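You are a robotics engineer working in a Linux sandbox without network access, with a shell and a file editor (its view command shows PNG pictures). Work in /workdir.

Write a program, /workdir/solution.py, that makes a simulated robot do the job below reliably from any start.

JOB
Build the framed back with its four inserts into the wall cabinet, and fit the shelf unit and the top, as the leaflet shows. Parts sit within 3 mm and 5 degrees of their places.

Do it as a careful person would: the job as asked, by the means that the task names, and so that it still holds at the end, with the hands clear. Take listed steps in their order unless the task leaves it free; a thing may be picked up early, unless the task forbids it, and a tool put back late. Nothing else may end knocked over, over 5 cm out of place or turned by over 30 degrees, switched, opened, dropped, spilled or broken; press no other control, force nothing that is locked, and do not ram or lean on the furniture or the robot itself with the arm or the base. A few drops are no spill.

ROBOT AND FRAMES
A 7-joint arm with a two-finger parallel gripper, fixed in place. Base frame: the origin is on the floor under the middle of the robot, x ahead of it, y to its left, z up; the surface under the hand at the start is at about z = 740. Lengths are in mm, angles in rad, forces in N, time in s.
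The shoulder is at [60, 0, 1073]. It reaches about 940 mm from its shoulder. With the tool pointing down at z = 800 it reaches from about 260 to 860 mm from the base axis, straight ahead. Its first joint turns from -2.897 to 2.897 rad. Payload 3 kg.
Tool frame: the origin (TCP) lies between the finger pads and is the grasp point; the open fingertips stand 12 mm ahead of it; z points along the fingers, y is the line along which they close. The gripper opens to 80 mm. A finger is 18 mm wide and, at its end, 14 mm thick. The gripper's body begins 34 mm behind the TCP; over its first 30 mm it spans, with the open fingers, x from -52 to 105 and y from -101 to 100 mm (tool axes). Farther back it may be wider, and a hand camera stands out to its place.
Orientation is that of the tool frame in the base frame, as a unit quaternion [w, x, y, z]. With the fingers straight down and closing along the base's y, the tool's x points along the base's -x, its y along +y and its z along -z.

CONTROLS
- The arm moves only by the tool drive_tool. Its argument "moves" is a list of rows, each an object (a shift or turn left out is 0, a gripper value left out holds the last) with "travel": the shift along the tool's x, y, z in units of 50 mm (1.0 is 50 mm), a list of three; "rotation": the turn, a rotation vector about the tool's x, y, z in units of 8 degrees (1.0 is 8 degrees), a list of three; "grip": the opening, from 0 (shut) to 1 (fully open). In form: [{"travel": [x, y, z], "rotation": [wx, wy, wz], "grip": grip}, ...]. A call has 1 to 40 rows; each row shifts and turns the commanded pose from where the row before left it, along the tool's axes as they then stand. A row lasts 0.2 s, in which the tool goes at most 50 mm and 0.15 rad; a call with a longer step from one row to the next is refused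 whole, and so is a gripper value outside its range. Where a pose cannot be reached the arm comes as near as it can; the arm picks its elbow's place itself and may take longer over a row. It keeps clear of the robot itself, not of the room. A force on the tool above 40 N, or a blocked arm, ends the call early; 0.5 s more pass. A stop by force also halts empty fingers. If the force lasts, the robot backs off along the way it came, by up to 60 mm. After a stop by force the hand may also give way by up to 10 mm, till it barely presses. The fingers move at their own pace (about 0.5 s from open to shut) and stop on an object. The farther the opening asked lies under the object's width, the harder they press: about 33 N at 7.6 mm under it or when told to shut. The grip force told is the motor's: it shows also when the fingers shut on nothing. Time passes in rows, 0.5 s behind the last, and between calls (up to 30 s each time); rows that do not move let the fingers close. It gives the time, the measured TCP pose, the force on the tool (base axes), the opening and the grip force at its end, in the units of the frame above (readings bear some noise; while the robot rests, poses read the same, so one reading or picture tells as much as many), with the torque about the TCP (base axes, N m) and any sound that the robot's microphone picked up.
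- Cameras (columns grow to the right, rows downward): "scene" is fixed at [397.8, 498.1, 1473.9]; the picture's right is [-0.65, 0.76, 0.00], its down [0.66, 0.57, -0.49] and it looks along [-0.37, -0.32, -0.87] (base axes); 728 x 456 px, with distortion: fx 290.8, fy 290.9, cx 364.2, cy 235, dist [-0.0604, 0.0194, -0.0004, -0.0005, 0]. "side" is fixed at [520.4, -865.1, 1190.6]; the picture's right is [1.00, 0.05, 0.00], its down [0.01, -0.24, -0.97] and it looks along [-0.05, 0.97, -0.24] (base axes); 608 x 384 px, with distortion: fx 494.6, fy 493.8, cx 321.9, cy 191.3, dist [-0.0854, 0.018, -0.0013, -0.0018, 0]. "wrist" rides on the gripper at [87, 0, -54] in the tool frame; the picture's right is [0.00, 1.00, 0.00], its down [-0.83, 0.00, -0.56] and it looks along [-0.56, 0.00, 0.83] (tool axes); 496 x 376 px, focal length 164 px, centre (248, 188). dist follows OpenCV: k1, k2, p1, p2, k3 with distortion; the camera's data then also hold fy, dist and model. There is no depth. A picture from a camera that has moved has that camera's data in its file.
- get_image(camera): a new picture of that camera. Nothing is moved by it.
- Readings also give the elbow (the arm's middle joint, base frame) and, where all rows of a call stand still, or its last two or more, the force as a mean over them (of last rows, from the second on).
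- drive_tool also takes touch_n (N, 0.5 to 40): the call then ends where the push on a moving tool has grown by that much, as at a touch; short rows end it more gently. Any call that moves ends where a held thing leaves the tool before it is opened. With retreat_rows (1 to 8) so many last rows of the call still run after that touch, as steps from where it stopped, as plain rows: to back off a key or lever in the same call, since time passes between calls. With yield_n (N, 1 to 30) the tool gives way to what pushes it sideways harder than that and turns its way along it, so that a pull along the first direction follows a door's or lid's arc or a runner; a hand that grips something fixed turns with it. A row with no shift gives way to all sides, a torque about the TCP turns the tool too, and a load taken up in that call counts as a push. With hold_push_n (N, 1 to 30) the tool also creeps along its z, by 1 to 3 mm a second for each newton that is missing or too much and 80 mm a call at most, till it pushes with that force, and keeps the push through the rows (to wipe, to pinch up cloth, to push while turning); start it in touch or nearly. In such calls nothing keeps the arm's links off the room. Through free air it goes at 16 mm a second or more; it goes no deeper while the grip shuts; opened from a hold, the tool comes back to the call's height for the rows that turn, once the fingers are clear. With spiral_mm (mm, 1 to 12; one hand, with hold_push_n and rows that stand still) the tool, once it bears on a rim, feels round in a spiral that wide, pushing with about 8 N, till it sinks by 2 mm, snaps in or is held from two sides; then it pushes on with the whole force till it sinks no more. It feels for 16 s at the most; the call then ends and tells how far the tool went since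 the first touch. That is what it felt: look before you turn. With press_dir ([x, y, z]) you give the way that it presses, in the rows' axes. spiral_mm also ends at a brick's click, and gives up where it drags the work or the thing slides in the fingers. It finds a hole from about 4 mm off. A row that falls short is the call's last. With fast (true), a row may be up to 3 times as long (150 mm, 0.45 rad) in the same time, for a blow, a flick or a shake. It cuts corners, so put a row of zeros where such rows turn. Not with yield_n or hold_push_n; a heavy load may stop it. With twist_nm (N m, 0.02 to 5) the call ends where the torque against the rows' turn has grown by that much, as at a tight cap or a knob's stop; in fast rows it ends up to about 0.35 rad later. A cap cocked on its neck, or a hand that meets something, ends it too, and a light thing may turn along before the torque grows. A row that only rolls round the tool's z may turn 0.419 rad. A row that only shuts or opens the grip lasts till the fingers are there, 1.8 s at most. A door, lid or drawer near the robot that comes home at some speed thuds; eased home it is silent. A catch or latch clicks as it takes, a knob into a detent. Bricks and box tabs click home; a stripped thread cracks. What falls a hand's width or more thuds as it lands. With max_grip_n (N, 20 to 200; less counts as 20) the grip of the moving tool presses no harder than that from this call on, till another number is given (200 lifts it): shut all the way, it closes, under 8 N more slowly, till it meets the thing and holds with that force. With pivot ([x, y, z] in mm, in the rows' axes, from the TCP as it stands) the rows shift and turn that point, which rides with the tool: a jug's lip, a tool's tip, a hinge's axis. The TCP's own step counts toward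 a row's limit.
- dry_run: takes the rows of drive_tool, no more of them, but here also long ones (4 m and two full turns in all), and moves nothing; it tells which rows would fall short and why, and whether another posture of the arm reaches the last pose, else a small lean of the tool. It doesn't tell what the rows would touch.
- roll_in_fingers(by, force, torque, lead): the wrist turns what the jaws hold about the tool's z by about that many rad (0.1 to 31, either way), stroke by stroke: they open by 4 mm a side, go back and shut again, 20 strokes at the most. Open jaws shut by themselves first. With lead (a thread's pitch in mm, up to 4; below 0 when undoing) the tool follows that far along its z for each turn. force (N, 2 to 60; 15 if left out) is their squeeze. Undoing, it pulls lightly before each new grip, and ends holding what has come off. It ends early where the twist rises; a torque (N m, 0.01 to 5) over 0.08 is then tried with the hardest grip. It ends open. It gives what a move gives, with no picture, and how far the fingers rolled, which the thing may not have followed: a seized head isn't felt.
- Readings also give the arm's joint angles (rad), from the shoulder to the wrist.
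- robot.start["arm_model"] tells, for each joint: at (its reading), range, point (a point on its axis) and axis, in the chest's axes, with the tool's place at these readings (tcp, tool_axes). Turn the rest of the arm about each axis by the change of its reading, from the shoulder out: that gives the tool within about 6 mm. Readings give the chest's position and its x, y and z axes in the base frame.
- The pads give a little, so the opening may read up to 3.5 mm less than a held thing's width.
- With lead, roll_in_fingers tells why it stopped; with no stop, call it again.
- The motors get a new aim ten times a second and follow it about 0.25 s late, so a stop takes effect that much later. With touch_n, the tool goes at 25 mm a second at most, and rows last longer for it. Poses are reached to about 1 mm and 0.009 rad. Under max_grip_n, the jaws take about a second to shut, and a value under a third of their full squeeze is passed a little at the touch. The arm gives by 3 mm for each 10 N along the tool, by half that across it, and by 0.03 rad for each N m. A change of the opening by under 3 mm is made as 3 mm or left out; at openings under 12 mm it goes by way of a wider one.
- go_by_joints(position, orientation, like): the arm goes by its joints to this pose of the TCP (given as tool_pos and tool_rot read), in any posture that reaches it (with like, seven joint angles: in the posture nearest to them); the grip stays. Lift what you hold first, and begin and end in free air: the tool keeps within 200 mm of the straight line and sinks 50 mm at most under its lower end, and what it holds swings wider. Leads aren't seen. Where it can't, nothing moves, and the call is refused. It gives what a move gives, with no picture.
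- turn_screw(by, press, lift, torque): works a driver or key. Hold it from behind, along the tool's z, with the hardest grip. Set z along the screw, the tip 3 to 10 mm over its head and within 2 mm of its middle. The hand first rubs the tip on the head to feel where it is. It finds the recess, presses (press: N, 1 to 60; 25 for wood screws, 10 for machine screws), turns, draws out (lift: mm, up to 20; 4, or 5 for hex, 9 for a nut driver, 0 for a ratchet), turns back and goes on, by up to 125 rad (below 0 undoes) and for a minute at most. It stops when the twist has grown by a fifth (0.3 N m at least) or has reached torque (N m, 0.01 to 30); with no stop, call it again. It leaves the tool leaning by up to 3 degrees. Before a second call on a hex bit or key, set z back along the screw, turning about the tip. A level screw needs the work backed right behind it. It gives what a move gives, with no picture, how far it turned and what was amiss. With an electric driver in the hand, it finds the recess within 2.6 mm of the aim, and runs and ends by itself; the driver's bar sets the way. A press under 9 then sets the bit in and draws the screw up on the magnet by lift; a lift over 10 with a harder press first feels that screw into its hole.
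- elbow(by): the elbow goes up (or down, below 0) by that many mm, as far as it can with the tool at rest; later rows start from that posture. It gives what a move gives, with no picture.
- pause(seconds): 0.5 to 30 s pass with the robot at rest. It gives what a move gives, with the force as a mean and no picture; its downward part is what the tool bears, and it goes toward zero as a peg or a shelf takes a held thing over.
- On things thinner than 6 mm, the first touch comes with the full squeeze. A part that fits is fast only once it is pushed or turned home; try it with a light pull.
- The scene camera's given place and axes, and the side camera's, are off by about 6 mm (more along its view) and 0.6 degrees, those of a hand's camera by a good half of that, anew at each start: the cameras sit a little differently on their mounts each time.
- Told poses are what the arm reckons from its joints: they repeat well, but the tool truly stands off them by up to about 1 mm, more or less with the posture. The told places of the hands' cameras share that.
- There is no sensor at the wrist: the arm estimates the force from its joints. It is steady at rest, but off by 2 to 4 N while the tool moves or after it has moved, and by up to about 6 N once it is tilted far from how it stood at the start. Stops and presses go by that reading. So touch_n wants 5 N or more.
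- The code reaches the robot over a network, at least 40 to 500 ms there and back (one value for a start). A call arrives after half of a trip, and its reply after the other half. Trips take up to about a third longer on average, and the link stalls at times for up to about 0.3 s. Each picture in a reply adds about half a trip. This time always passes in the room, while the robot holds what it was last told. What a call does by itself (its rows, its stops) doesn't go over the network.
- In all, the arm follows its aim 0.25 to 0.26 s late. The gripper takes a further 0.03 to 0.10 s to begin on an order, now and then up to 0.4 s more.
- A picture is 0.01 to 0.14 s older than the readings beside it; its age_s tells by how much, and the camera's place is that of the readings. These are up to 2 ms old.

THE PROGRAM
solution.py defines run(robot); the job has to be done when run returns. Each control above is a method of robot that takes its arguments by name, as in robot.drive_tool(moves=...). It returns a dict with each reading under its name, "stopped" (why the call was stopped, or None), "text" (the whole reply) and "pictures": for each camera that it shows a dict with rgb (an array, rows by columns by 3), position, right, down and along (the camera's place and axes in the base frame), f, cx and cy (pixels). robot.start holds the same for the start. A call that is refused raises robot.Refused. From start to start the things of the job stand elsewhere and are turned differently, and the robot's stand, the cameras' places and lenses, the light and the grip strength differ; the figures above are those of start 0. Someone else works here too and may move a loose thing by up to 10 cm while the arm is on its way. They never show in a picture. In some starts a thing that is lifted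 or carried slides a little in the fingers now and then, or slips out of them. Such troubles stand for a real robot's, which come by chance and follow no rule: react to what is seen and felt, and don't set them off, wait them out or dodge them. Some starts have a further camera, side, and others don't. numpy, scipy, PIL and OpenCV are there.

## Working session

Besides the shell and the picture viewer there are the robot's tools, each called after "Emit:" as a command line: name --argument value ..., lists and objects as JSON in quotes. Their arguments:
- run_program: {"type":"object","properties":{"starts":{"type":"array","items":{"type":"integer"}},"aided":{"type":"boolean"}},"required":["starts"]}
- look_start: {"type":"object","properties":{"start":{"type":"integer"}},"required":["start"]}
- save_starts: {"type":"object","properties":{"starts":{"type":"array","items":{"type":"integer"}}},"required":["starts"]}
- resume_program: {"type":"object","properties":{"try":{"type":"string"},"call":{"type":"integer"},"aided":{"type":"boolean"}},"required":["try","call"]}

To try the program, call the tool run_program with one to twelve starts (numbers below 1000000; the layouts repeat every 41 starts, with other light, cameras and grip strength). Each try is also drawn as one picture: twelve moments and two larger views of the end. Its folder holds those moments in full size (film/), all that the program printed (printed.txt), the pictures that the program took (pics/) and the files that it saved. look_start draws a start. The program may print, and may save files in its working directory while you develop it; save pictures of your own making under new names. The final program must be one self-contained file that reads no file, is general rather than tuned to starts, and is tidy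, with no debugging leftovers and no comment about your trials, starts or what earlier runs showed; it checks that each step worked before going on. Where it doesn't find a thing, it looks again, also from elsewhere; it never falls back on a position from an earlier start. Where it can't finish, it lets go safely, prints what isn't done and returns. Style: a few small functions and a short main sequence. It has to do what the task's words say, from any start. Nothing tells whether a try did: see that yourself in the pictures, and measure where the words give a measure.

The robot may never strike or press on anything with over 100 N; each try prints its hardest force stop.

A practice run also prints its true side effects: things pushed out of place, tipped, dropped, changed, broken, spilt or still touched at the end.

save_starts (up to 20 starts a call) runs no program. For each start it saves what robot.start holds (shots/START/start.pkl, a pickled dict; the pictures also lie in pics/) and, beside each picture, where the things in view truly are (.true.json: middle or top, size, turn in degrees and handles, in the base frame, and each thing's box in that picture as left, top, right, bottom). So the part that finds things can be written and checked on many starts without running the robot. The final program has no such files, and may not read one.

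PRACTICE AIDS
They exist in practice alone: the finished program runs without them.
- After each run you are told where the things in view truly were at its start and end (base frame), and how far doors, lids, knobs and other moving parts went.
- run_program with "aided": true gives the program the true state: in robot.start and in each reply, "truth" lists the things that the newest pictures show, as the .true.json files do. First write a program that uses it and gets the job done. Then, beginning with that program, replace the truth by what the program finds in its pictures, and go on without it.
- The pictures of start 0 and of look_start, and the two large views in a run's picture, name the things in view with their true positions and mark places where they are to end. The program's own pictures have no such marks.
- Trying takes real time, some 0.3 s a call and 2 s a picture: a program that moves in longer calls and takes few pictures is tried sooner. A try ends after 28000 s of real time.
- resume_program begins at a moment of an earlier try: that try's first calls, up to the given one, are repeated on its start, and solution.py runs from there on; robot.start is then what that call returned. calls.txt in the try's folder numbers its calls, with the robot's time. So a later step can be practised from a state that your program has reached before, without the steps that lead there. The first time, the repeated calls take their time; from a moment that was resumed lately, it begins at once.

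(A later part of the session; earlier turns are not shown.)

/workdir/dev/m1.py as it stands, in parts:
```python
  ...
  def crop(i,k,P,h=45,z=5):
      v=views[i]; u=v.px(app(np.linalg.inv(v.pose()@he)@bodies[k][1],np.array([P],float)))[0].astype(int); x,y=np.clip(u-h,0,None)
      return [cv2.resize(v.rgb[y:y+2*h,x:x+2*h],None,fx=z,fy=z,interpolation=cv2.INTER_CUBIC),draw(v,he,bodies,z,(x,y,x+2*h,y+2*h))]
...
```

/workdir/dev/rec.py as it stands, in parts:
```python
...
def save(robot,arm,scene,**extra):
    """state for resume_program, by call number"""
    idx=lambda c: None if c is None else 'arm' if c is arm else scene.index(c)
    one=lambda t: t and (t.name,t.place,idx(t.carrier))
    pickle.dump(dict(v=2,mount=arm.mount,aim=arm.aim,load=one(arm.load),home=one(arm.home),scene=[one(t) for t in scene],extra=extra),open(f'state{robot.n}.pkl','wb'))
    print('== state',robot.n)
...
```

View /workdir/tmp/a.png

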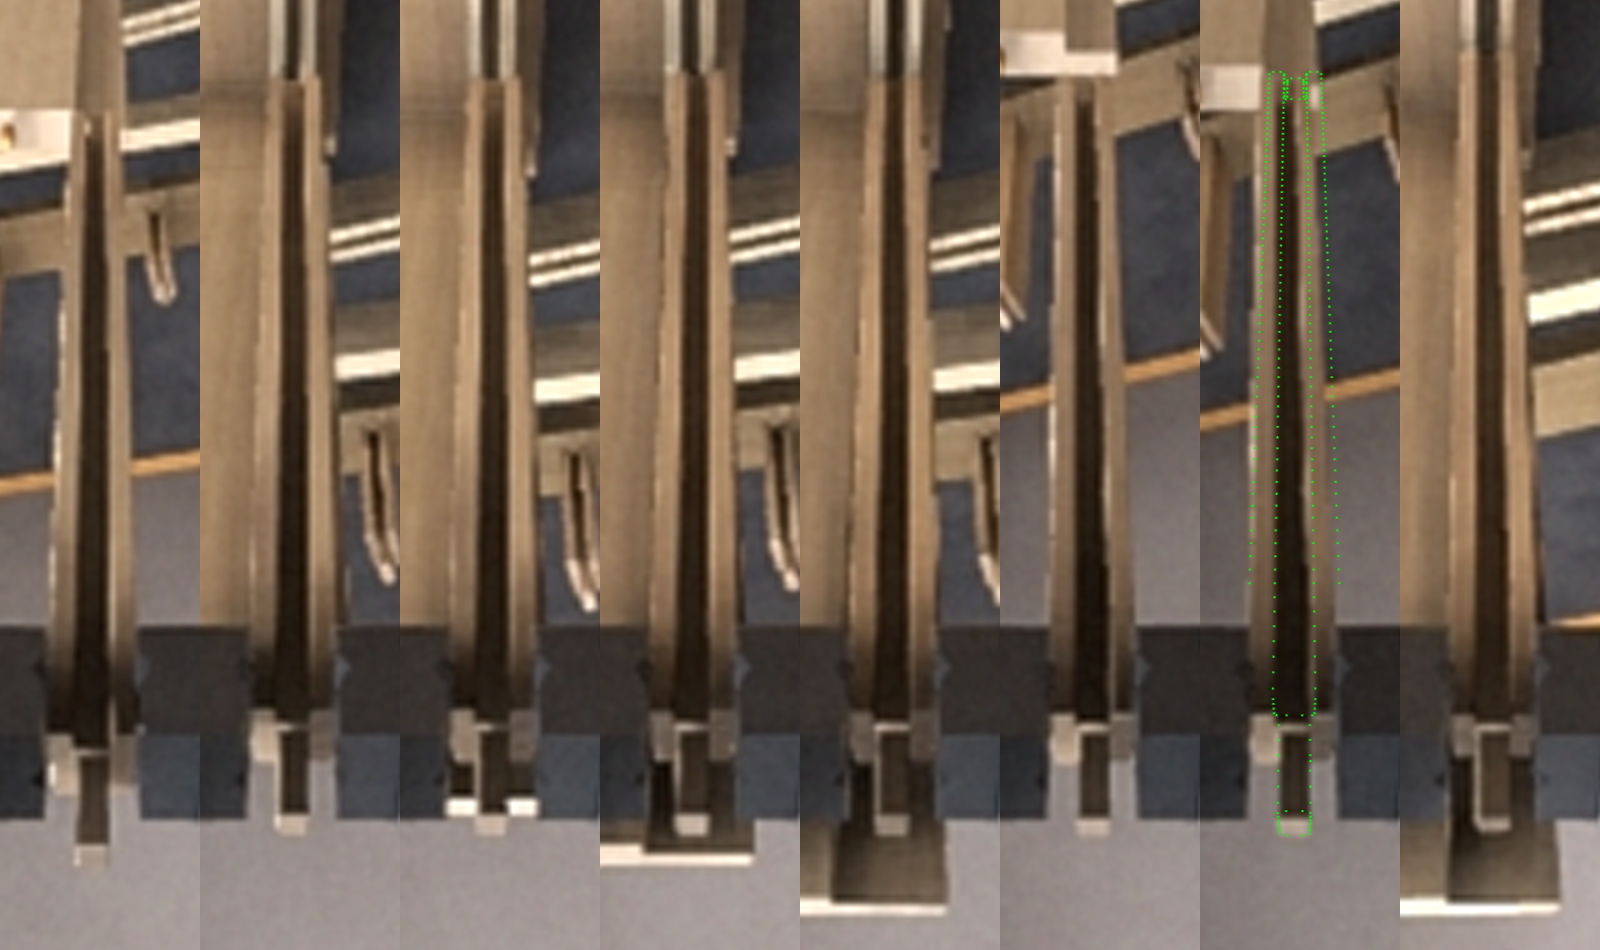

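```bash
cd /workdir && ls runs/048_start484 runs/048_start490 | tr '\n' ' '; awk '/^STEP 11/{f=1} f' runs/048_start484/log.txt | grep -v go_by | grep -v picture | grep -v travel | grep -v ' drive ' | cut -c1-170 | head -120
```

```text
runs/048_start484: calls.txt film.png log.txt printed.txt solution.py state135.pkl state1385.pkl state201.pkl state242.pkl state28.pkl state298.pkl state354.pkl state479.pkl state520.pkl state560.pkl state613.pkl state663.pkl state84.pkl  runs/048_start490: calls.txt film.png log.txt printed.txt solution.py state115.pkl state167.pkl state235.pkl state28.pkl state281.pkl state334.pkl state395.pkl state467.pkl state507.pkl state546.pkl state594.pkl state648.pkl state710.pkl state929.pkl STEP 11 top rail
   hold top rail 3.1 [  25.    0.  -25.   -0.   -0. -180.] [0. 0. 0. 0. 0. 0.]
   slid 0 22.9 22.9
   watch [('carcass', 0.79), ('top', 0.72), ('top rail', 0.97)]
   far fit 0.98 [ 0.15  0.36  0.18 -0.01 -0.01 -0.08]
   near fit 0.97 [-0.1  -0.11 -0.1  -0.    0.01 -0.01]
   gripped 11.9 [ 0.09  0.27 -0.43  0.03  0.23  0.25]
! dropped top rail at [334.47 540.05 996.51] home [267.87 593.12 755.95]
   watch [('carcass', 0.83), ('top', 0.89)]
    top rail 4 0.74 1.19 [296. 564. 747.] [-0.  1.  0.]
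    top rail 4 0.74 1.71 [296. 564. 747.] [-0. -1. -0.]
! found again top rail [ -8.   -60.12  21.65 -89.21  13.12 -13.3 ] [-0. -1. -0.]
    top rail 4 0.65 1.03 [296. 564. 747.] [-0.    1.   -0.03]
    top rail 4 0.65 1.16 [296. 564. 752.] [-0.01 -0.89  0.45]
    top rail 4 0.65 1.5 [296. 564. 748.] [-0.    1.   -0.09]
    top rail 4 0.65 1.17 [296. 564. 752.] [-0.01 -0.89  0.45]
    top rail 4 0.65 1.51 [296. 564. 747.] [-0.    1.   -0.04]
    top rail 4 0.65 1.16 [296. 564. 751.] [-0.01 -0.89  0.45]
    top rail 4 0.63 1.01 [296. 564. 747.] [-0.    1.   -0.03]
    top rail 4 0.63 1.16 [296. 564. 752.] [-0.01 -0.89  0.45]
    top rail 4 0.63 1.02 [296. 564. 747.] [-0.    1.   -0.02]
    top rail 4 0.63 1.51 [296. 564. 747.] [-0.   -1.    0.01]
    top rail 4 0.63 1.14 [296. 564. 752.] [0.01 0.89 0.45]
    top rail 4 0.63 0.87 [296. 565. 750.] [ 0.   -0.97 -0.24]
    top rail 5 0.63 1.51 [296. 564. 747.] [-0.   -1.    0.01]
    top rail 5 0.63 1.02 [296. 564. 747.] [-0.    1.   -0.02]
    top rail 4 0.62 1.5 [296. 564. 747.] [0.   1.   0.01]
    top rail 4 0.62 1.01 [296. 564. 747.] [ 0.   -1.   -0.01]
! measured top rail [ -8.04 -59.87  22.8   17.79 120.79 115.72] [-0.    1.   -0.04]
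   hold top rail 4.4 [  81.     11.34  -15.    -39.46 -102.8   102.8 ] [0. 0. 0. 0. 0. 0.]
   slid 0 56.8 56.8
   watch [('carcass', 0.8), ('top', 0.79), ('top rail', 0.98)]
   far fit 0.97 [ 0.03 -0.45  0.04 -0.01  0.1  -0.02]
   near fit 0.97 [-0.05 -0.23  0.02 -0.02 -0.02 -0.02]
   gripped 29.5 [-0.14 -0.05  0.4  -0.03 -0.1   0.07]
   fit top rail 0.89 [-0.04 -0.    0.    0.04  0.11  0.  ] 0.89 [-0.03  0.03 -0.    0.03  0.14 -0.  ]
   fit top rail 0.87 [-0.31 -0.04  0.    0.04 -0.04  0.  ] 0.87 [-0.71  0.08 -0.01 -0.01 -0.23 -0.  ]
   at [ 0.  0. 18.  0.  0.  0.] [-0.67 -0.07 17.05 -0.09  0.14  0.15] 
   at [ 0.  0. 15.  0.  0.  0.] [ 0.03 -0.07 15.05 -0.09  0.14  0.15] 
   at [ 0.  0. -3.  0.  0.  0.] [ 0.02  0.46  0.25 -0.13  0.26  0.31] 
   fit top rail 0.86 [-0.07  0.08 -0.   -0.09 -0.1  -0.  ] 0.86 [-0.29  0.15 -0.   -0.13 -0.23 -0.  ]
   end [ 0.04  0.45  0.23 -0.19  0.2   0.24] left 0.4
! stood up top rail 2
   hold top rail -0.8 [128.     0.   -22.   -64.51  -0.   168.04] [0. 0. 0. 0. 0. 0.]
   slid 0 39.4 39.4
   watch []
   far fit 0.88 [-0.55 -0.97  0.36 -2.45 -0.01 -0.01]
   near fit 0.85 [-0.09  0.01  0.15 -0.08 -0.01  0.02]
   gripped 11.9 [-0.5  -0.15  0.03 -0.11  0.09 -0.09]
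   fit top rail 0.98 [ 0.   -0.13 -0.09  0.01 -0.    0.03] 0.98 [-0.   -0.14 -0.16  0.01 -0.12  0.03]
   fit top rail 0.98 [ 0.   -0.01 -0.01  0.01 -0.    0.01] 0.98 [-0.   -0.01 -0.02  0.01 -0.04  0.01]
   at [ 0.  0. 18.  0.  0.  0.] [ 0.02 -0.49 18.15 -0.21  0.11 -0.17] 
   at [ 0.  0. 15.  0.  0.  0.] [ 0.22  0.42 14.4  -0.23  0.06 -0.03] 
   at [ 0.  0. -3.  0.  0.  0.] [-0.35  0.06  0.06  0.09 -0.04 -0.08] STOP
   fit top rail 0.98 [-0.    0.01  0.14  0.   -0.01 -0.01] 0.98 [-0.    0.01  0.26  0.   -0.1  -0.01]
   end [-0.24  0.15  0.23  0.11 -0.04 -0.1 ] left 0.5
! stood up top rail 0
   hold top rail 4.2 [-25.   0. -25.   0.   0.   0.] [0. 0. 0. 0. 0. 0.]
   slid 0 22.4 22.4
   watch [('carcass', 0.77), ('top', 0.74), ('top rail', 0.97)]
   far fit 0.98 [ 0.06  0.3   0.83  0.01 -0.01 -0.18]
   near fit 0.97 [-0.18 -0.18  0.24  0.02  0.04  0.03]
   gripped 11.9 [-0.31 -0.03 -0.34  0.14  0.01  0.19]
   fit top rail 0.88 [ 0.   -0.18 -0.24 -0.01 -0.07  0.01] 0.96 [ 0.   -0.12 -1.13  0.   -0.22  0.03]
   fit carcass 0.92 [ 0.16 -0.47  0.29 -0.    0.   -0.1 ] 0.92 [ 0.24 -0.63  0.4  -0.    0.   -0.15]
   fit top rail 0.94 [ 0.    0.01  0.01  0.    0.   -0.02] 0.94 [ 0.    0.01  0.27 -0.   -0.17 -0.02]
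   fit carcass 0.90 [ 0.49 -0.07 -0.01 -0.    0.   -0.1 ] 0.90 [ 0.65 -0.27  0.05 -0.    0.   -0.14]
   at [ -2. -10.  15.   0.   0.   3.] [ -1.35 -10.    14.72  -0.06  -0.09   3.01] 
   at [  1.5 -10.   15.    0.    0.    3. ] [ 0.83 -9.99 15.05  0.04 -0.02  3.01] 
   at [ 1.5 -4.  15.   0.   0.   0. ] [ 0.79 -3.85 14.64  0.03 -0.02  0.12] 
   at [ 0.5  0.5 15.   0.   0.   0. ] [ 1.19  0.6  15.05 -0.13  0.    0.12] 
   fit top rail 0.91 [ 0.    0.03  0.04  0.    0.01 -0.03] 0.92 [ 0.    0.02  0.27 -0.   -0.05 -0.04]
   fit carcass 0.84 [-0.03  0.26 -0.    0.   -0.    0.08] 0.84 [-0.26  0.67  0.02 -0.    0.    0.14]
   end [ 0.86  0.69 15.1  -0.07  0.02  0.07] left 15.2
   at [ 0.  0. 14.  0.  0.  0.] [ 0.2   0.5  13.83 -0.03  0.08 -0.15] 
   at [0. 0. 6. 0. 0. 0.] [ 0.93 -0.11 10.26 -0.06 -0.08 -0.06] STOP
   at [0. 0. 6. 0. 0. 0.] [ 0.36 -0.46 10.31 -0.29  0.04 -0.06] 
   fit top rail 0.91 [0.   0.01 0.01 0.   0.   0.  ] 0.91 [-0.    0.    0.22 -0.   -0.12 -0.  ]
   fit carcass 0.93 [ 0.05 -0.08  0.04 -0.    0.   -0.03] 0.92 [ 0.08 -0.12  0.08 -0.    0.   -0.03]
   end [ 0.54 -0.36 10.22 -0.21 -0.1  -0.1 ] left 10.5
   RETRY
   at [ 0.  -0.9 17.5  0.   0.   0. ] [-0.22 -0.05 17.13 -0.06 -0.08 -0.03] 
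   at [ 0.  -0.9 14.5  0.   0.   0. ] [-0.14 -0.34 14.87 -0.13  0.02 -0.03] 
   at [ 0.  -0.9  6.   0.   0.   0. ] [ 0.13 -1.08 10.28 -0.13  0.02 -0.03] STOP
   at [ 0.  -0.9  6.   0.   0.   0. ] [ 0.07 -0.77 10.15 -0.22 -0.05 -0.03] 
   fit top rail 0.91 [-0.    0.01  0.    0.   -0.    0.  ] 0.91 [-0.   -0.    0.24  0.   -0.16 -0.  ]
   fit carcass 0.96 [-0.02  0.19  0.02  0.    0.    0.01] 0.96 [-0.03  0.21  0.03  0.    0.    0.02]
   end [-0.13 -0.69 10.13 -0.21 -0.03 -0.1 ] left 10.2
   RETRY
   at [ 0.    0.7  17.24  0.    0.    0.  ] [-0.74  0.86 17.2   0.1  -0.1   0.12] 
   at [ 0.    0.7  14.24  0.    0.    0.  ] [-0.5   1.15 14.08 -0.03  0.08  0.03] 
   at [0.  0.7 6.  0.  0.  0. ] [ 0.01  1.07 10.55  0.11  0.47  0.03] STOP
   at [0.  0.7 6.  0.  0.  0. ] [-0.02  0.35 10.13  0.19 -0.04  0.03] 
   fit top rail 0.92 [ 0.    0.01  0.04  0.    0.01 -0.02] 0.93 [-0.   -0.    0.33  0.   -0.09 -0.03]
   fit carcass 0.92 [-0.31 -0.31  0.04 -0.    0.    0.01] 0.92 [-0.32 -0.35  0.02  0.    0.    0.  ]
   end [ 0.18 -0.07 10.12  0.13 -0.07  0.03] left 10.3
   RETRY
   at [ 1.  -0.3 17.3  0.   0.   0. ] [ 0.61  0.56 16.48  0.3  -0.37 -0.  ] 
   at [ 1.  -0.3 14.3  0.   0.   0. ] [ 0.92  0.3  13.83  0.23 -0.28 -0.  ] 
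   at [ 1.  -0.3  6.   0.   0.   0. ] [ 0.75 -0.35  9.96  0.33 -0.21 -0.  ] STOP
   at [ 1.  -0.3  6.   0.   0.   0. ] [ 0.92 -0.39  9.89 -0.27 -0.36  0.09] 
   fit top rail 0.91 [ 0.   -0.03  0.11  0.01  0.04 -0.  ] 0.92 [ 0.   -0.03  0.35  0.    0.16  0.  ]
   fit carcass 0.87 [ 0.32 -0.65 -0.02 -0.    0.   -0.05] 0.90 [ 0.43 -0.84  0.05 -0.    0.   -0.08]
   end [ 1.71 -0.25 10.03 -0.38 -0.36  0.05] left 11.0
   RETRY
! withdraw
   fit top rail 0.94 [ 0.   -0.01  0.04  0.    0.02  0.03] 0.94 [ 0.   -0.01 -0.12  0.    0.25  0.04]
   fit carcass 0.91 [-0.68  0.62  0.24  0.    0.    0.05] 0.91 [-0.73  0.77  0.24  0.    0.    0.09]
   fit top rail 0.93 [ 0.    0.    0.02  0.    0.01 -0.01] 0.93 [ 0.    0.    0.02 -0.    0.06 -0.01]
   fit carcass 0.91 [ 0.42  0.16 -0.06  0.   -0.    0.02] 0.92 [ 0.59 -0.01  0.06 -0.    0.    0.01]
   at [ -2. -10.  15.   0.   0.   3.] [ -2.03 -10.49  15.35  -0.13  -0.06   2.88] 
   at [  1.5 -10.   15.    0.    0.    3. ] [ 0.81 -9.43 14.81 -0.07 -0.16  2.88] 
   at [ 1.5 -4.  15.   0.   0.   0. ] [ 0.73 -3.61 15.41 -0.11  0.09  0.41] 
   at [ 0.5  0.5 15.   0.   0.   0. ] [ 0.97  0.95 14.84 -0.18  0.19  0.09] 
   fit top rail 0.93 [ 0.    0.03  0.04  0.    0.01 -0.04] 0.92 [ 0.    0.02  0.27 -0.   -0.05 -0.04]
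   fit carcass 0.86 [-0.26  0.19  0.01  0.   -0.    0.1 ] 0.87 [-0.38  0.46  0.03 -0.    0.    0.16]
   end [ 0.67  0.81 14.84 -0.1   0.1   0.02] left 15.1
   at [ 0.  0. 14.  0.  0.  0.] [ 0.68  0.71 14.6  -0.04  0.01  0.11] 
   at [0. 0. 6. 0. 0. 0.] [ 0.37 -0.6  10.28 -0.13 -0.05  0.11] STOP
   at [0. 0. 6. 0. 0. 0.] [ 0.18 -0.11 10.06 -0.39 -0.09  0.11] 
```

```bash
cd /workdir && awk '/^STEP 12/{f=1} f' runs/048_start490/log.txt | grep -v go_by | grep -v picture | grep -v travel | cut -c1-170 | head -90
```

```text
STEP 12 top
   hold top 1.6 [-25. -46. -28.   0.   0.   0.] [0. 0. 0. 0. 0. 0.]
  #711 drive t=1129.1 p=[499.1, 362.8, 1010.6] F=[-2.1, 2.7, -0.6] T=[-0.35, -0.26, 0.23] w=16.8 
   slid 0 22.0 22.0
   watch [('carcass', 0.88), ('top', 0.96)]
   far fit 0.96 [-0.14 -1.86  0.36  0.13  0.02  0.07]
  #715 drive t=1134.9 p=[610.5, 506.3, 807.8] F=[-2.1, 2.4, 0.4] T=[-0.28, -0.31, 0.07] w=16.8 
   near fit 0.03 [ 0.07  0.01  0.02  0.04 -0.01  0.01]
  #718 drive t=1137.4 p=[612.2, 505.0, 857.9] F=[-2.0, 1.4, 0.0] T=[-0.01, -0.21, -0.14] w=16.8 
   watch [('carcass', 0.78)]
   slid -60 256.7 26.9
    top 0 0.75 1.63 [726. 529. 760.] [-0.  0.  1.]
    top 0 0.75 1.23 [726. 529. 760.] [0.   0.01 1.  ]
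    top 0 0.73 1.61 [726. 529. 760.] [-0.  0.  1.]
    top 0 0.73 1.26 [726. 529. 759.] [ 0.   -0.01  1.  ]
    top 0 0.73 1.27 [726. 530. 759.] [ 0.   -0.03  1.  ]
    top 0 0.73 1.61 [726. 529. 760.] [-0.  0.  1.]
! found again top [-0.05 14.76 -0.33 -0.2   0.07  0.08] [-0.  0.  1.]
   hold top 3.0 [-25. -46. -32.   0.  12.   0.] [0. 0. 0. 0. 0. 0.]
  #735 drive t=1163.8 p=[568.5, 422.0, 1060.1] F=[-1.5, 2.8, 0.5] T=[-0.35, -0.28, -0.04] w=16.8 
   slid 0 12.2 12.2
   watch [('top', 0.97)]
   far fit 0.96 [ 0.07 -1.6  -0.48  0.09 -0.03 -0.08]
  #741 drive t=1173.2 p=[673.0, 537.1, 812.1] F=[-1.1, 2.9, 1.0] T=[-0.23, -0.05, 0.06] w=16.8 
   near fit 0.93 [ 0.89 -0.15 -0.25  0.22  0.03  0.04]
  #744 drive t=1176.8 p=[671.5, 537.0, 771.6] F=[-1.1, 3.4, 0.5] T=[-0.22, -0.14, 0.04] w=16.8 
  #745 drive t=1177.8 p=[671.9, 536.5, 771.4] F=[-0.6, 3.1, 0.5] T=[-0.33, -0.15, 0.06] w=11.9 
   gripped 11.9 [-0.54  0.01 -0.02  0.17  0.17  0.19]
  #746 drive t=1179.6 p=[672.0, 536.4, 800.9] F=[-1.2, 2.2, -3.9] T=[-0.09, 0.0, -0.17] w=11.9 
  #747 drive t=1180.8 p=[672.2, 536.2, 860.9] F=[-1.1, 2.0, -3.0] T=[-0.06, 0.07, -0.01] w=11.9 
  #748 drive t=1185.5 p=[672.6, 534.9, 1101.7] F=[-1.8, 2.9, -2.4] T=[-0.3, -0.08, -0.21] w=11.9 
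  #755 drive t=1199.4 p=[544.5, 375.6, 1063.4] F=[-1.0, 2.3, -2.7] T=[-0.36, -0.1, 0.27] w=11.9 
  #758 drive t=1201.5 p=[544.4, 375.4, 1044.2] F=[-0.6, 2.1, -2.9] T=[-0.4, -0.06, -0.08] w=11.9 
   fit top 0.36 [ 0.19  0.23 -0.89  0.59  0.9  -0.91] 0.46 [-0.57 -0.7  -7.41 -1.15 -6.51 -1.36]
   glimpse True [ 0.32 -0.14 -1.01  0.   -0.   -0.08]
  #761 drive t=1210.1 p=[461.0, 277.1, 1024.3] F=[2.3, -2.5, 2.2] T=[0.12, 0.0, -0.18] w=11.9 
  #762 drive t=1211.2 p=[461.5, 275.9, 1012.7] F=[2.3, -3.1, 2.9] T=[-0.05, 0.09, -0.08] w=11.9 
   fit top 0.45 [-0.11 -0.12  0.14 -1.59  1.51  0.3 ] 0.57 [ 0.17  0.26  5.25 -5.41 -2.13  0.72]
  #765 drive t=1214.2 p=[460.4, 277.3, 995.2] F=[2.1, -1.6, 0.1] T=[-0.25, -0.07, 0.18] w=11.9 
   at [ 0.  0. 15.  0.  0.  0.] [ 2.45 -0.86 15.32 -0.29 -0.02 -0.29] 
  #766 drive t=1215.4 p=[460.3, 278.2, 992.9] F=[1.4, -3.1, 1.1] T=[-0.2, 0.0, 0.2] w=11.9 
   at [ 0.  0. 12.  0.  0.  0.] [ 1.7  -0.06 13.33 -0.03  0.23 -0.39] 
  #767 drive t=1216.7 p=[459.1, 278.1, 985.8] F=[-0.1, -0.4, -1.2] T=[-0.3, -0.12, -0.06] w=11.9 stopped in row 4: the force on the tool changed by as much a
   at [ 0.  0. -3.  0.  0.  0.] [ 1.03 -0.89  6.2  -0.07  0.21 -0.6 ] STOP
  #768 drive t=1220.1 p=[458.7, 279.2, 985.1] F=[-0.7, 0.3, 3.2] T=[-0.24, -0.37, -0.1] w=11.9 
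  #769 drive t=1221.7 p=[458.6, 279.0, 985.0] F=[0.0, 1.0, -0.3] T=[-0.44, -0.44, -0.32] w=11.9 stopped in row 5: the force on the tool changed by as much a
   at [ 0.  0. -3.  0.  0.  0.] [-0.15 -0.34  5.83  0.57  0.06 -0.21] STOP
   fit top 0.97 [ 0.22  0.27  1.13 -0.62  0.13  0.47] 0.97 [ 0.24  0.27  1.41 -0.73  0.19  0.47]
   end [-0.46 -1.1   6.54 -0.25 -0.35  0.27] left 7.8
   RETRY
  #772 drive t=1223.8 p=[457.8, 279.7, 992.2] F=[-1.1, 2.2, -2.9] T=[-0.43, 0.03, -0.12] w=11.9 
  #773 drive t=1224.6 p=[458.0, 279.4, 992.4] F=[-1.0, 2.5, -2.9] T=[-0.44, 0.03, -0.11] w=11.9 
   at [ 0.   -0.9  14.78  0.    0.    0.  ] [-1.32 -1.17 13.25 -0.46 -0.62  0.89] 
  #774 drive t=1225.8 p=[458.9, 279.2, 990.4] F=[-1.0, 2.4, -3.0] T=[-0.45, 0.01, -0.05] w=11.9 
   at [ 0.   -0.9  11.78  0.    0.    0.  ] [-0.41 -0.68 11.23 -0.5  -0.6   0.74] 
  #775 drive t=1227.3 p=[458.2, 279.1, 985.5] F=[-2.0, 1.5, -1.5] T=[-0.07, -0.06, 0.17] w=11.9 stopped in row 4: the force on the tool changed by as much a
   at [ 0.  -0.9 -3.   0.   0.   0. ] [-1.31 -1.04  6.92  0.01 -0.17  0.96] STOP
  #776 drive t=1230.7 p=[459.1, 278.3, 984.7] F=[-1.7, -0.6, 3.2] T=[-0.07, -0.15, -0.01] w=11.9 
  #777 drive t=1232.0 p=[458.9, 278.1, 984.8] F=[-0.8, 0.7, -1.7] T=[-0.19, -0.05, 0.15] w=11.9 stopped in row 3: the force on the tool changed by as much a
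   at [ 0.  -0.9 -3.   0.   0.   0. ] [ 0.25 -1.24  6.04 -0.19 -0.22  0.53] STOP
   fit top 0.97 [-0.    0.    0.25 -0.25 -0.01  0.1 ] 0.97 [ 0.    0.    0.32 -0.27  0.    0.1 ]
   end [ 0.24 -0.56  6.22 -0.37 -0.51  0.53] left 8.0
   RETRY
  #780 drive t=1234.1 p=[457.9, 279.1, 992.9] F=[-1.1, 1.8, -3.7] T=[-0.23, -0.09, -0.2] w=11.9 
  #781 drive t=1235.1 p=[459.2, 280.8, 992.6] F=[-1.9, 1.8, -3.6] T=[-0.22, -0.24, 0.05] w=11.9 
   at [ 0.    0.7  15.01  0.    0.    0.  ] [-0.91  1.37 14.29 -0.01 -0.08 -0.08] 
  #782 drive t=1236.3 p=[459.6, 279.8, 990.4] F=[-1.7, 2.2, -2.9] T=[-0.3, -0.07, 0.14] w=11.9 
   at [ 0.    0.7  12.01  0.    0.    0.  ] [ 0.05  0.89 12.09 -0.01 -0.08 -0.08] 
  #783 drive t=1237.7 p=[459.3, 280.0, 984.7] F=[-1.8, 1.8, -3.5] T=[-0.33, -0.2, -0.03] w=11.9 stopped in row 4: the force on the tool changed by as much a
   at [ 0.   0.7 -3.   0.   0.   0. ] [-0.37  0.88  6.51  0.05  0.08 -0.13] STOP
  #784 drive t=1241.1 p=[459.7, 279.9, 984.7] F=[-1.9, 1.5, 2.1] T=[-0.15, -0.14, 0.04] w=11.9 
  #785 drive t=1242.4 p=[459.4, 279.8, 984.7] F=[-1.6, 1.6, -2.7] T=[-0.28, -0.12, 0.04] w=11.9 stopped in row 3: the force on the tool changed by as much a
   at [ 0.   0.7 -3.   0.   0.   0. ] [-0.22  0.63  6.32 -0.2   0.11 -0.08] STOP
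   fit top 0.97 [-0.   -0.    0.06 -0.31 -0.27  0.01] 0.97 [-0.01 -0.01  0.09 -0.32 -0.28  0.01]
   end [-0.02  0.55  6.21 -0.34 -0.5  -0.06] left 8.0
   RETRY
  #788 drive t=1244.6 p=[459.5, 279.9, 992.0] F=[-1.7, 1.4, -3.9] T=[-0.33, -0.16, 0.0] w=11.9 
  #789 drive t=1245.6 p=[460.1, 278.7, 993.0] F=[-1.9, 1.7, -3.9] T=[-0.38, -0.05, -0.04] w=11.9 
   at [ 1.   -0.3  14.96  0.    0.    0.  ] [ 1.44  0.24 14.33 -0.34 -0.46 -0.15] 
  #790 drive t=1246.8 p=[459.3, 279.0, 990.3] F=[-1.4, 1.8, -3.3] T=[-0.35, -0.1, 0.04] w=11.9 
   at [ 1.   -0.3  11.96  0.    0.    0.  ] [ 0.47  0.01 11.87 -0.15 -0.26 -0.09] 
  #791 drive t=1248.2 p=[459.7, 277.9, 985.0] F=[-1.7, 2.6, -2.2] T=[-0.36, -0.09, -0.01] w=11.9 stopped in row 4: the force on the tool changed by as much a
   at [ 1.  -0.3 -3.   0.   0.   0. ] [ 1.5  -0.49  6.66 -0.1  -0.13 -0.2 ] STOP
  #792 drive t=1251.6 p=[459.5, 278.0, 984.9] F=[-2.0, 2.7, 2.7] T=[-0.39, -0.21, -0.01] w=11.9 
  #793 drive t=1252.9 p=[459.7, 277.8, 984.7] F=[-1.9, 2.5, -1.6] T=[-0.46, -0.17, 0.0] w=11.9 stopped in row 3: the force on the tool changed by as much a
   at [ 1.  -0.3 -3.   0.   0.   0. ] [ 1.56 -0.49  6.46  0.   -0.09 -0.23] STOP
   fit top 0.98 [ 0.    0.   -0.01 -0.12 -0.12  0.01] 0.98 [ 0.    0.   -0.01 -0.12 -0.12  0.  ]
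   end [ 1.67 -0.23  6.34  0.07 -0.44 -0.08] left 7.6
   RETRY
  #796 drive t=1255.1 p=[460.0, 277.9, 992.1] F=[-1.3, 2.0, -3.1] T=[-0.34, -0.19, 0.0] w=11.9 
```

```bash
cd /workdir && cat dev/ends.py; python3 dev/ends.py 048_start484 048_start490; python3 -c "
import cv2; print(cv2.imread('runs/048_start484/film.png').shape)"
```

```text
import sys
from PIL import Image, ImageDraw
runs=sys.argv[1:]; W=Image.new('RGB',(1500,330*((len(runs)+2)//3)))
for k,r in enumerate(runs):
    im=Image.open(f'/workdir/runs/{r}/film.png').convert('RGB').crop((80,780,460,1000)).resize((500,330),Image.LANCZOS); ImageDraw.Draw(im).text((5,5),r,fill='yellow'); W.paste(im,(500*(k%3),330*(k//3)))
W.save('/workdir/tmp/a.png')
(1000, 1280, 3)
```

View /workdir/tmp/a.png

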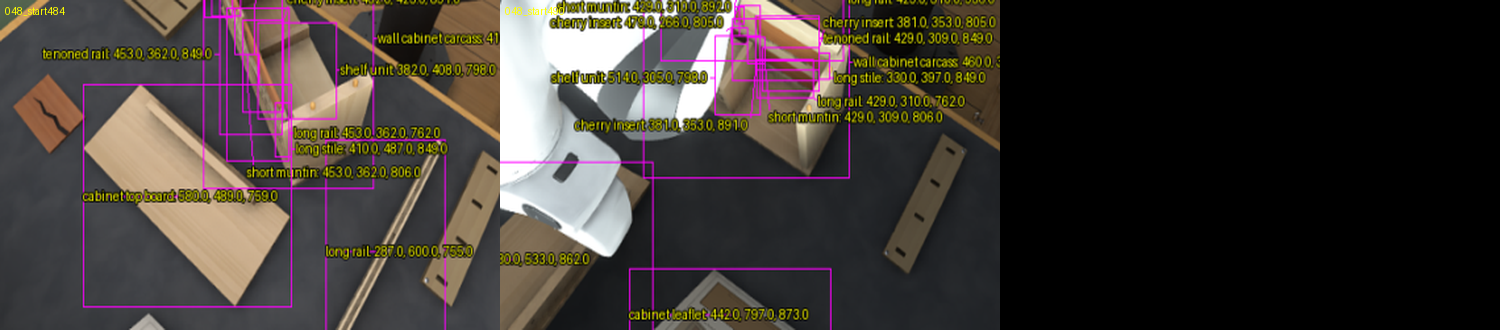

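```bash
cd /workdir && python3 -c "
from PIL import Image
a=Image.open('runs/048_start484/film.png').convert('RGB').crop((320,860,460,1000)).resize((560,560),Image.LANCZOS)
b=Image.open('runs/048_start490/film.png').convert('RGB').crop((0,400,1280,1000))
W=Image.new('RGB',(1840,600)); W.paste(a,(0,0)); W.paste(b,(560,0)); W.save('tmp/a.png')"; tail -42 runs/048_start490/log.txt | grep -v picture | cut -c1-170
```

```text
   fit top 0.09 [-0.22  0.19 -0.4   0.2   0.35 -0.15] 0.13 [ 0.01 -0.05  4.02  3.69 -0.91 -0.61]
   end [ 0.25  3.31 86.1   5.03 -2.53 -2.35] left 71.8
   RETRY
  #908 drive t=1404.9 p=[673.7, 537.1, 848.3] F=[-0.9, 1.2, -3.8] T=[0.03, 0.04, -0.06] w=11.9 
  #909 drive t=1406.5 p=[673.6, 534.3, 841.5] F=[-1.7, 0.1, -0.3] T=[-0.29, 0.06, -0.03] w=11.9 stopped in row 4: the force on the tool changed by as much a
   at [-1.   0.4 78.8  0.   0.   0. ] [-0.31  1.08 84.58  0.97 -0.53 -0.62] STOP
   fit top 0.09 [ 0.25 -0.2   0.19 -0.53 -0.58 -0.22] 0.14 [-1.37  1.1  -3.65  4.95 -2.4  -0.65]
   end [-1.11  3.7  83.04  6.15 -2.95 -0.89] left 65.8
   RETRY
  #912 drive t=1408.7 p=[673.4, 535.1, 848.6] F=[-1.6, 0.7, -3.5] T=[-0.06, -0.07, -0.24] w=11.9 
  #913 drive t=1410.2 p=[676.9, 533.9, 844.4] F=[-0.6, 1.7, -2.7] T=[-0.12, -0.29, -0.06] w=11.9 stopped in row 4: the force on the tool changed by as much a
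   at [ 0.   -1.5  72.79  0.    0.    0.  ] [ 2.48  2.27 86.29  4.09 -3.55 -0.88] STOP
   fit top 0.15 [-0.9   0.67  0.18  0.98 -0.59 -0.42] 0.17 [-0.96  0.74 -0.45  1.91 -4.49 -0.65]
   end [ 1.56  2.56 87.19  5.04 -4.18 -1.21] left 69.3
   RETRY
  #916 drive t=1412.3 p=[676.3, 533.2, 851.7] F=[-0.5, 2.6, -3.7] T=[-0.24, 0.09, -0.17] w=11.9 
  #917 drive t=1413.7 p=[678.9, 534.0, 848.8] F=[-1.1, 1.9, -2.6] T=[-0.19, 0.01, -0.03] w=11.9 stopped in row 4: the force on the tool changed by as much a
   at [ 2.5  -0.3  76.27  0.    0.    0.  ] [ 3.74  2.97 91.35  3.91 -4.1  -0.87] STOP
   fit top 0.16 [-0.4   0.34 -0.25  0.29 -0.07 -0.35] 0.14 [ 0.02 -0.01 -0.66  0.13 -1.65 -0.24]
   end [ 3.35  3.07 91.53  4.3  -4.15 -1.07] left 75.8
   RETRY
  #920 drive t=1415.9 p=[678.5, 533.4, 856.6] F=[-1.0, 1.4, -2.4] T=[-0.2, 0.09, -0.2] w=11.9 
  #921 drive t=1417.4 p=[677.8, 532.1, 853.1] F=[-0.4, 1.8, -1.1] T=[-0.11, -0.12, -0.21] w=11.9 stopped in row 4: the force on the tool changed by as much a
   at [-2.5   0.   82.77  0.    0.    0.  ] [ 2.04  1.41 94.84  3.16 -3.42 -0.58] STOP
   fit top 0.15 [-0.07  0.08 -0.26 -0.03 -0.14 -0.15] 0.17 [ 0.13 -0.06 -2.63  1.18 -1.24 -0.03]
   end [ 1.9   1.23 95.18  3.09 -3.55 -0.74] left 83.4
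   RETRY
  #924 drive t=1419.7 p=[677.2, 532.5, 860.8] F=[-0.6, 1.8, -1.6] T=[-0.15, 0.05, -0.13] w=11.9 
  #925 drive t=1421.7 p=[677.3, 532.1, 843.3] F=[-1.0, 1.0, -1.0] T=[-0.15, -0.1, -0.06] w=11.9 stopped in row 5: the force on the tool changed by as much a
  #926 drive t=1423.0 p=[677.2, 532.1, 843.5] F=[-1.4, 1.1, 1.5] T=[-0.18, -0.19, -0.09] w=17.2 
  #927 drive t=1424.6 p=[664.2, 525.0, 886.0] F=[-1.0, 1.9, 0.3] T=[-0.15, -0.05, -0.14] w=17.2 
  #928 drive t=1425.6 p=[664.7, 524.8, 934.9] F=[-0.4, 2.0, -0.3] T=[-0.18, -0.13, -0.21] w=17.2 
  #929 drive t=1427.0 p=[665.0, 525.3, 994.5] F=[-1.2, 1.4, 0.3] T=[-0.22, -0.21, -0.1] w=17.2 
Not done, as the hand meets something on its way down. Still to fit: top.
== state 929
! end
real 2000 s, waiting 1607 s, 929 calls
```

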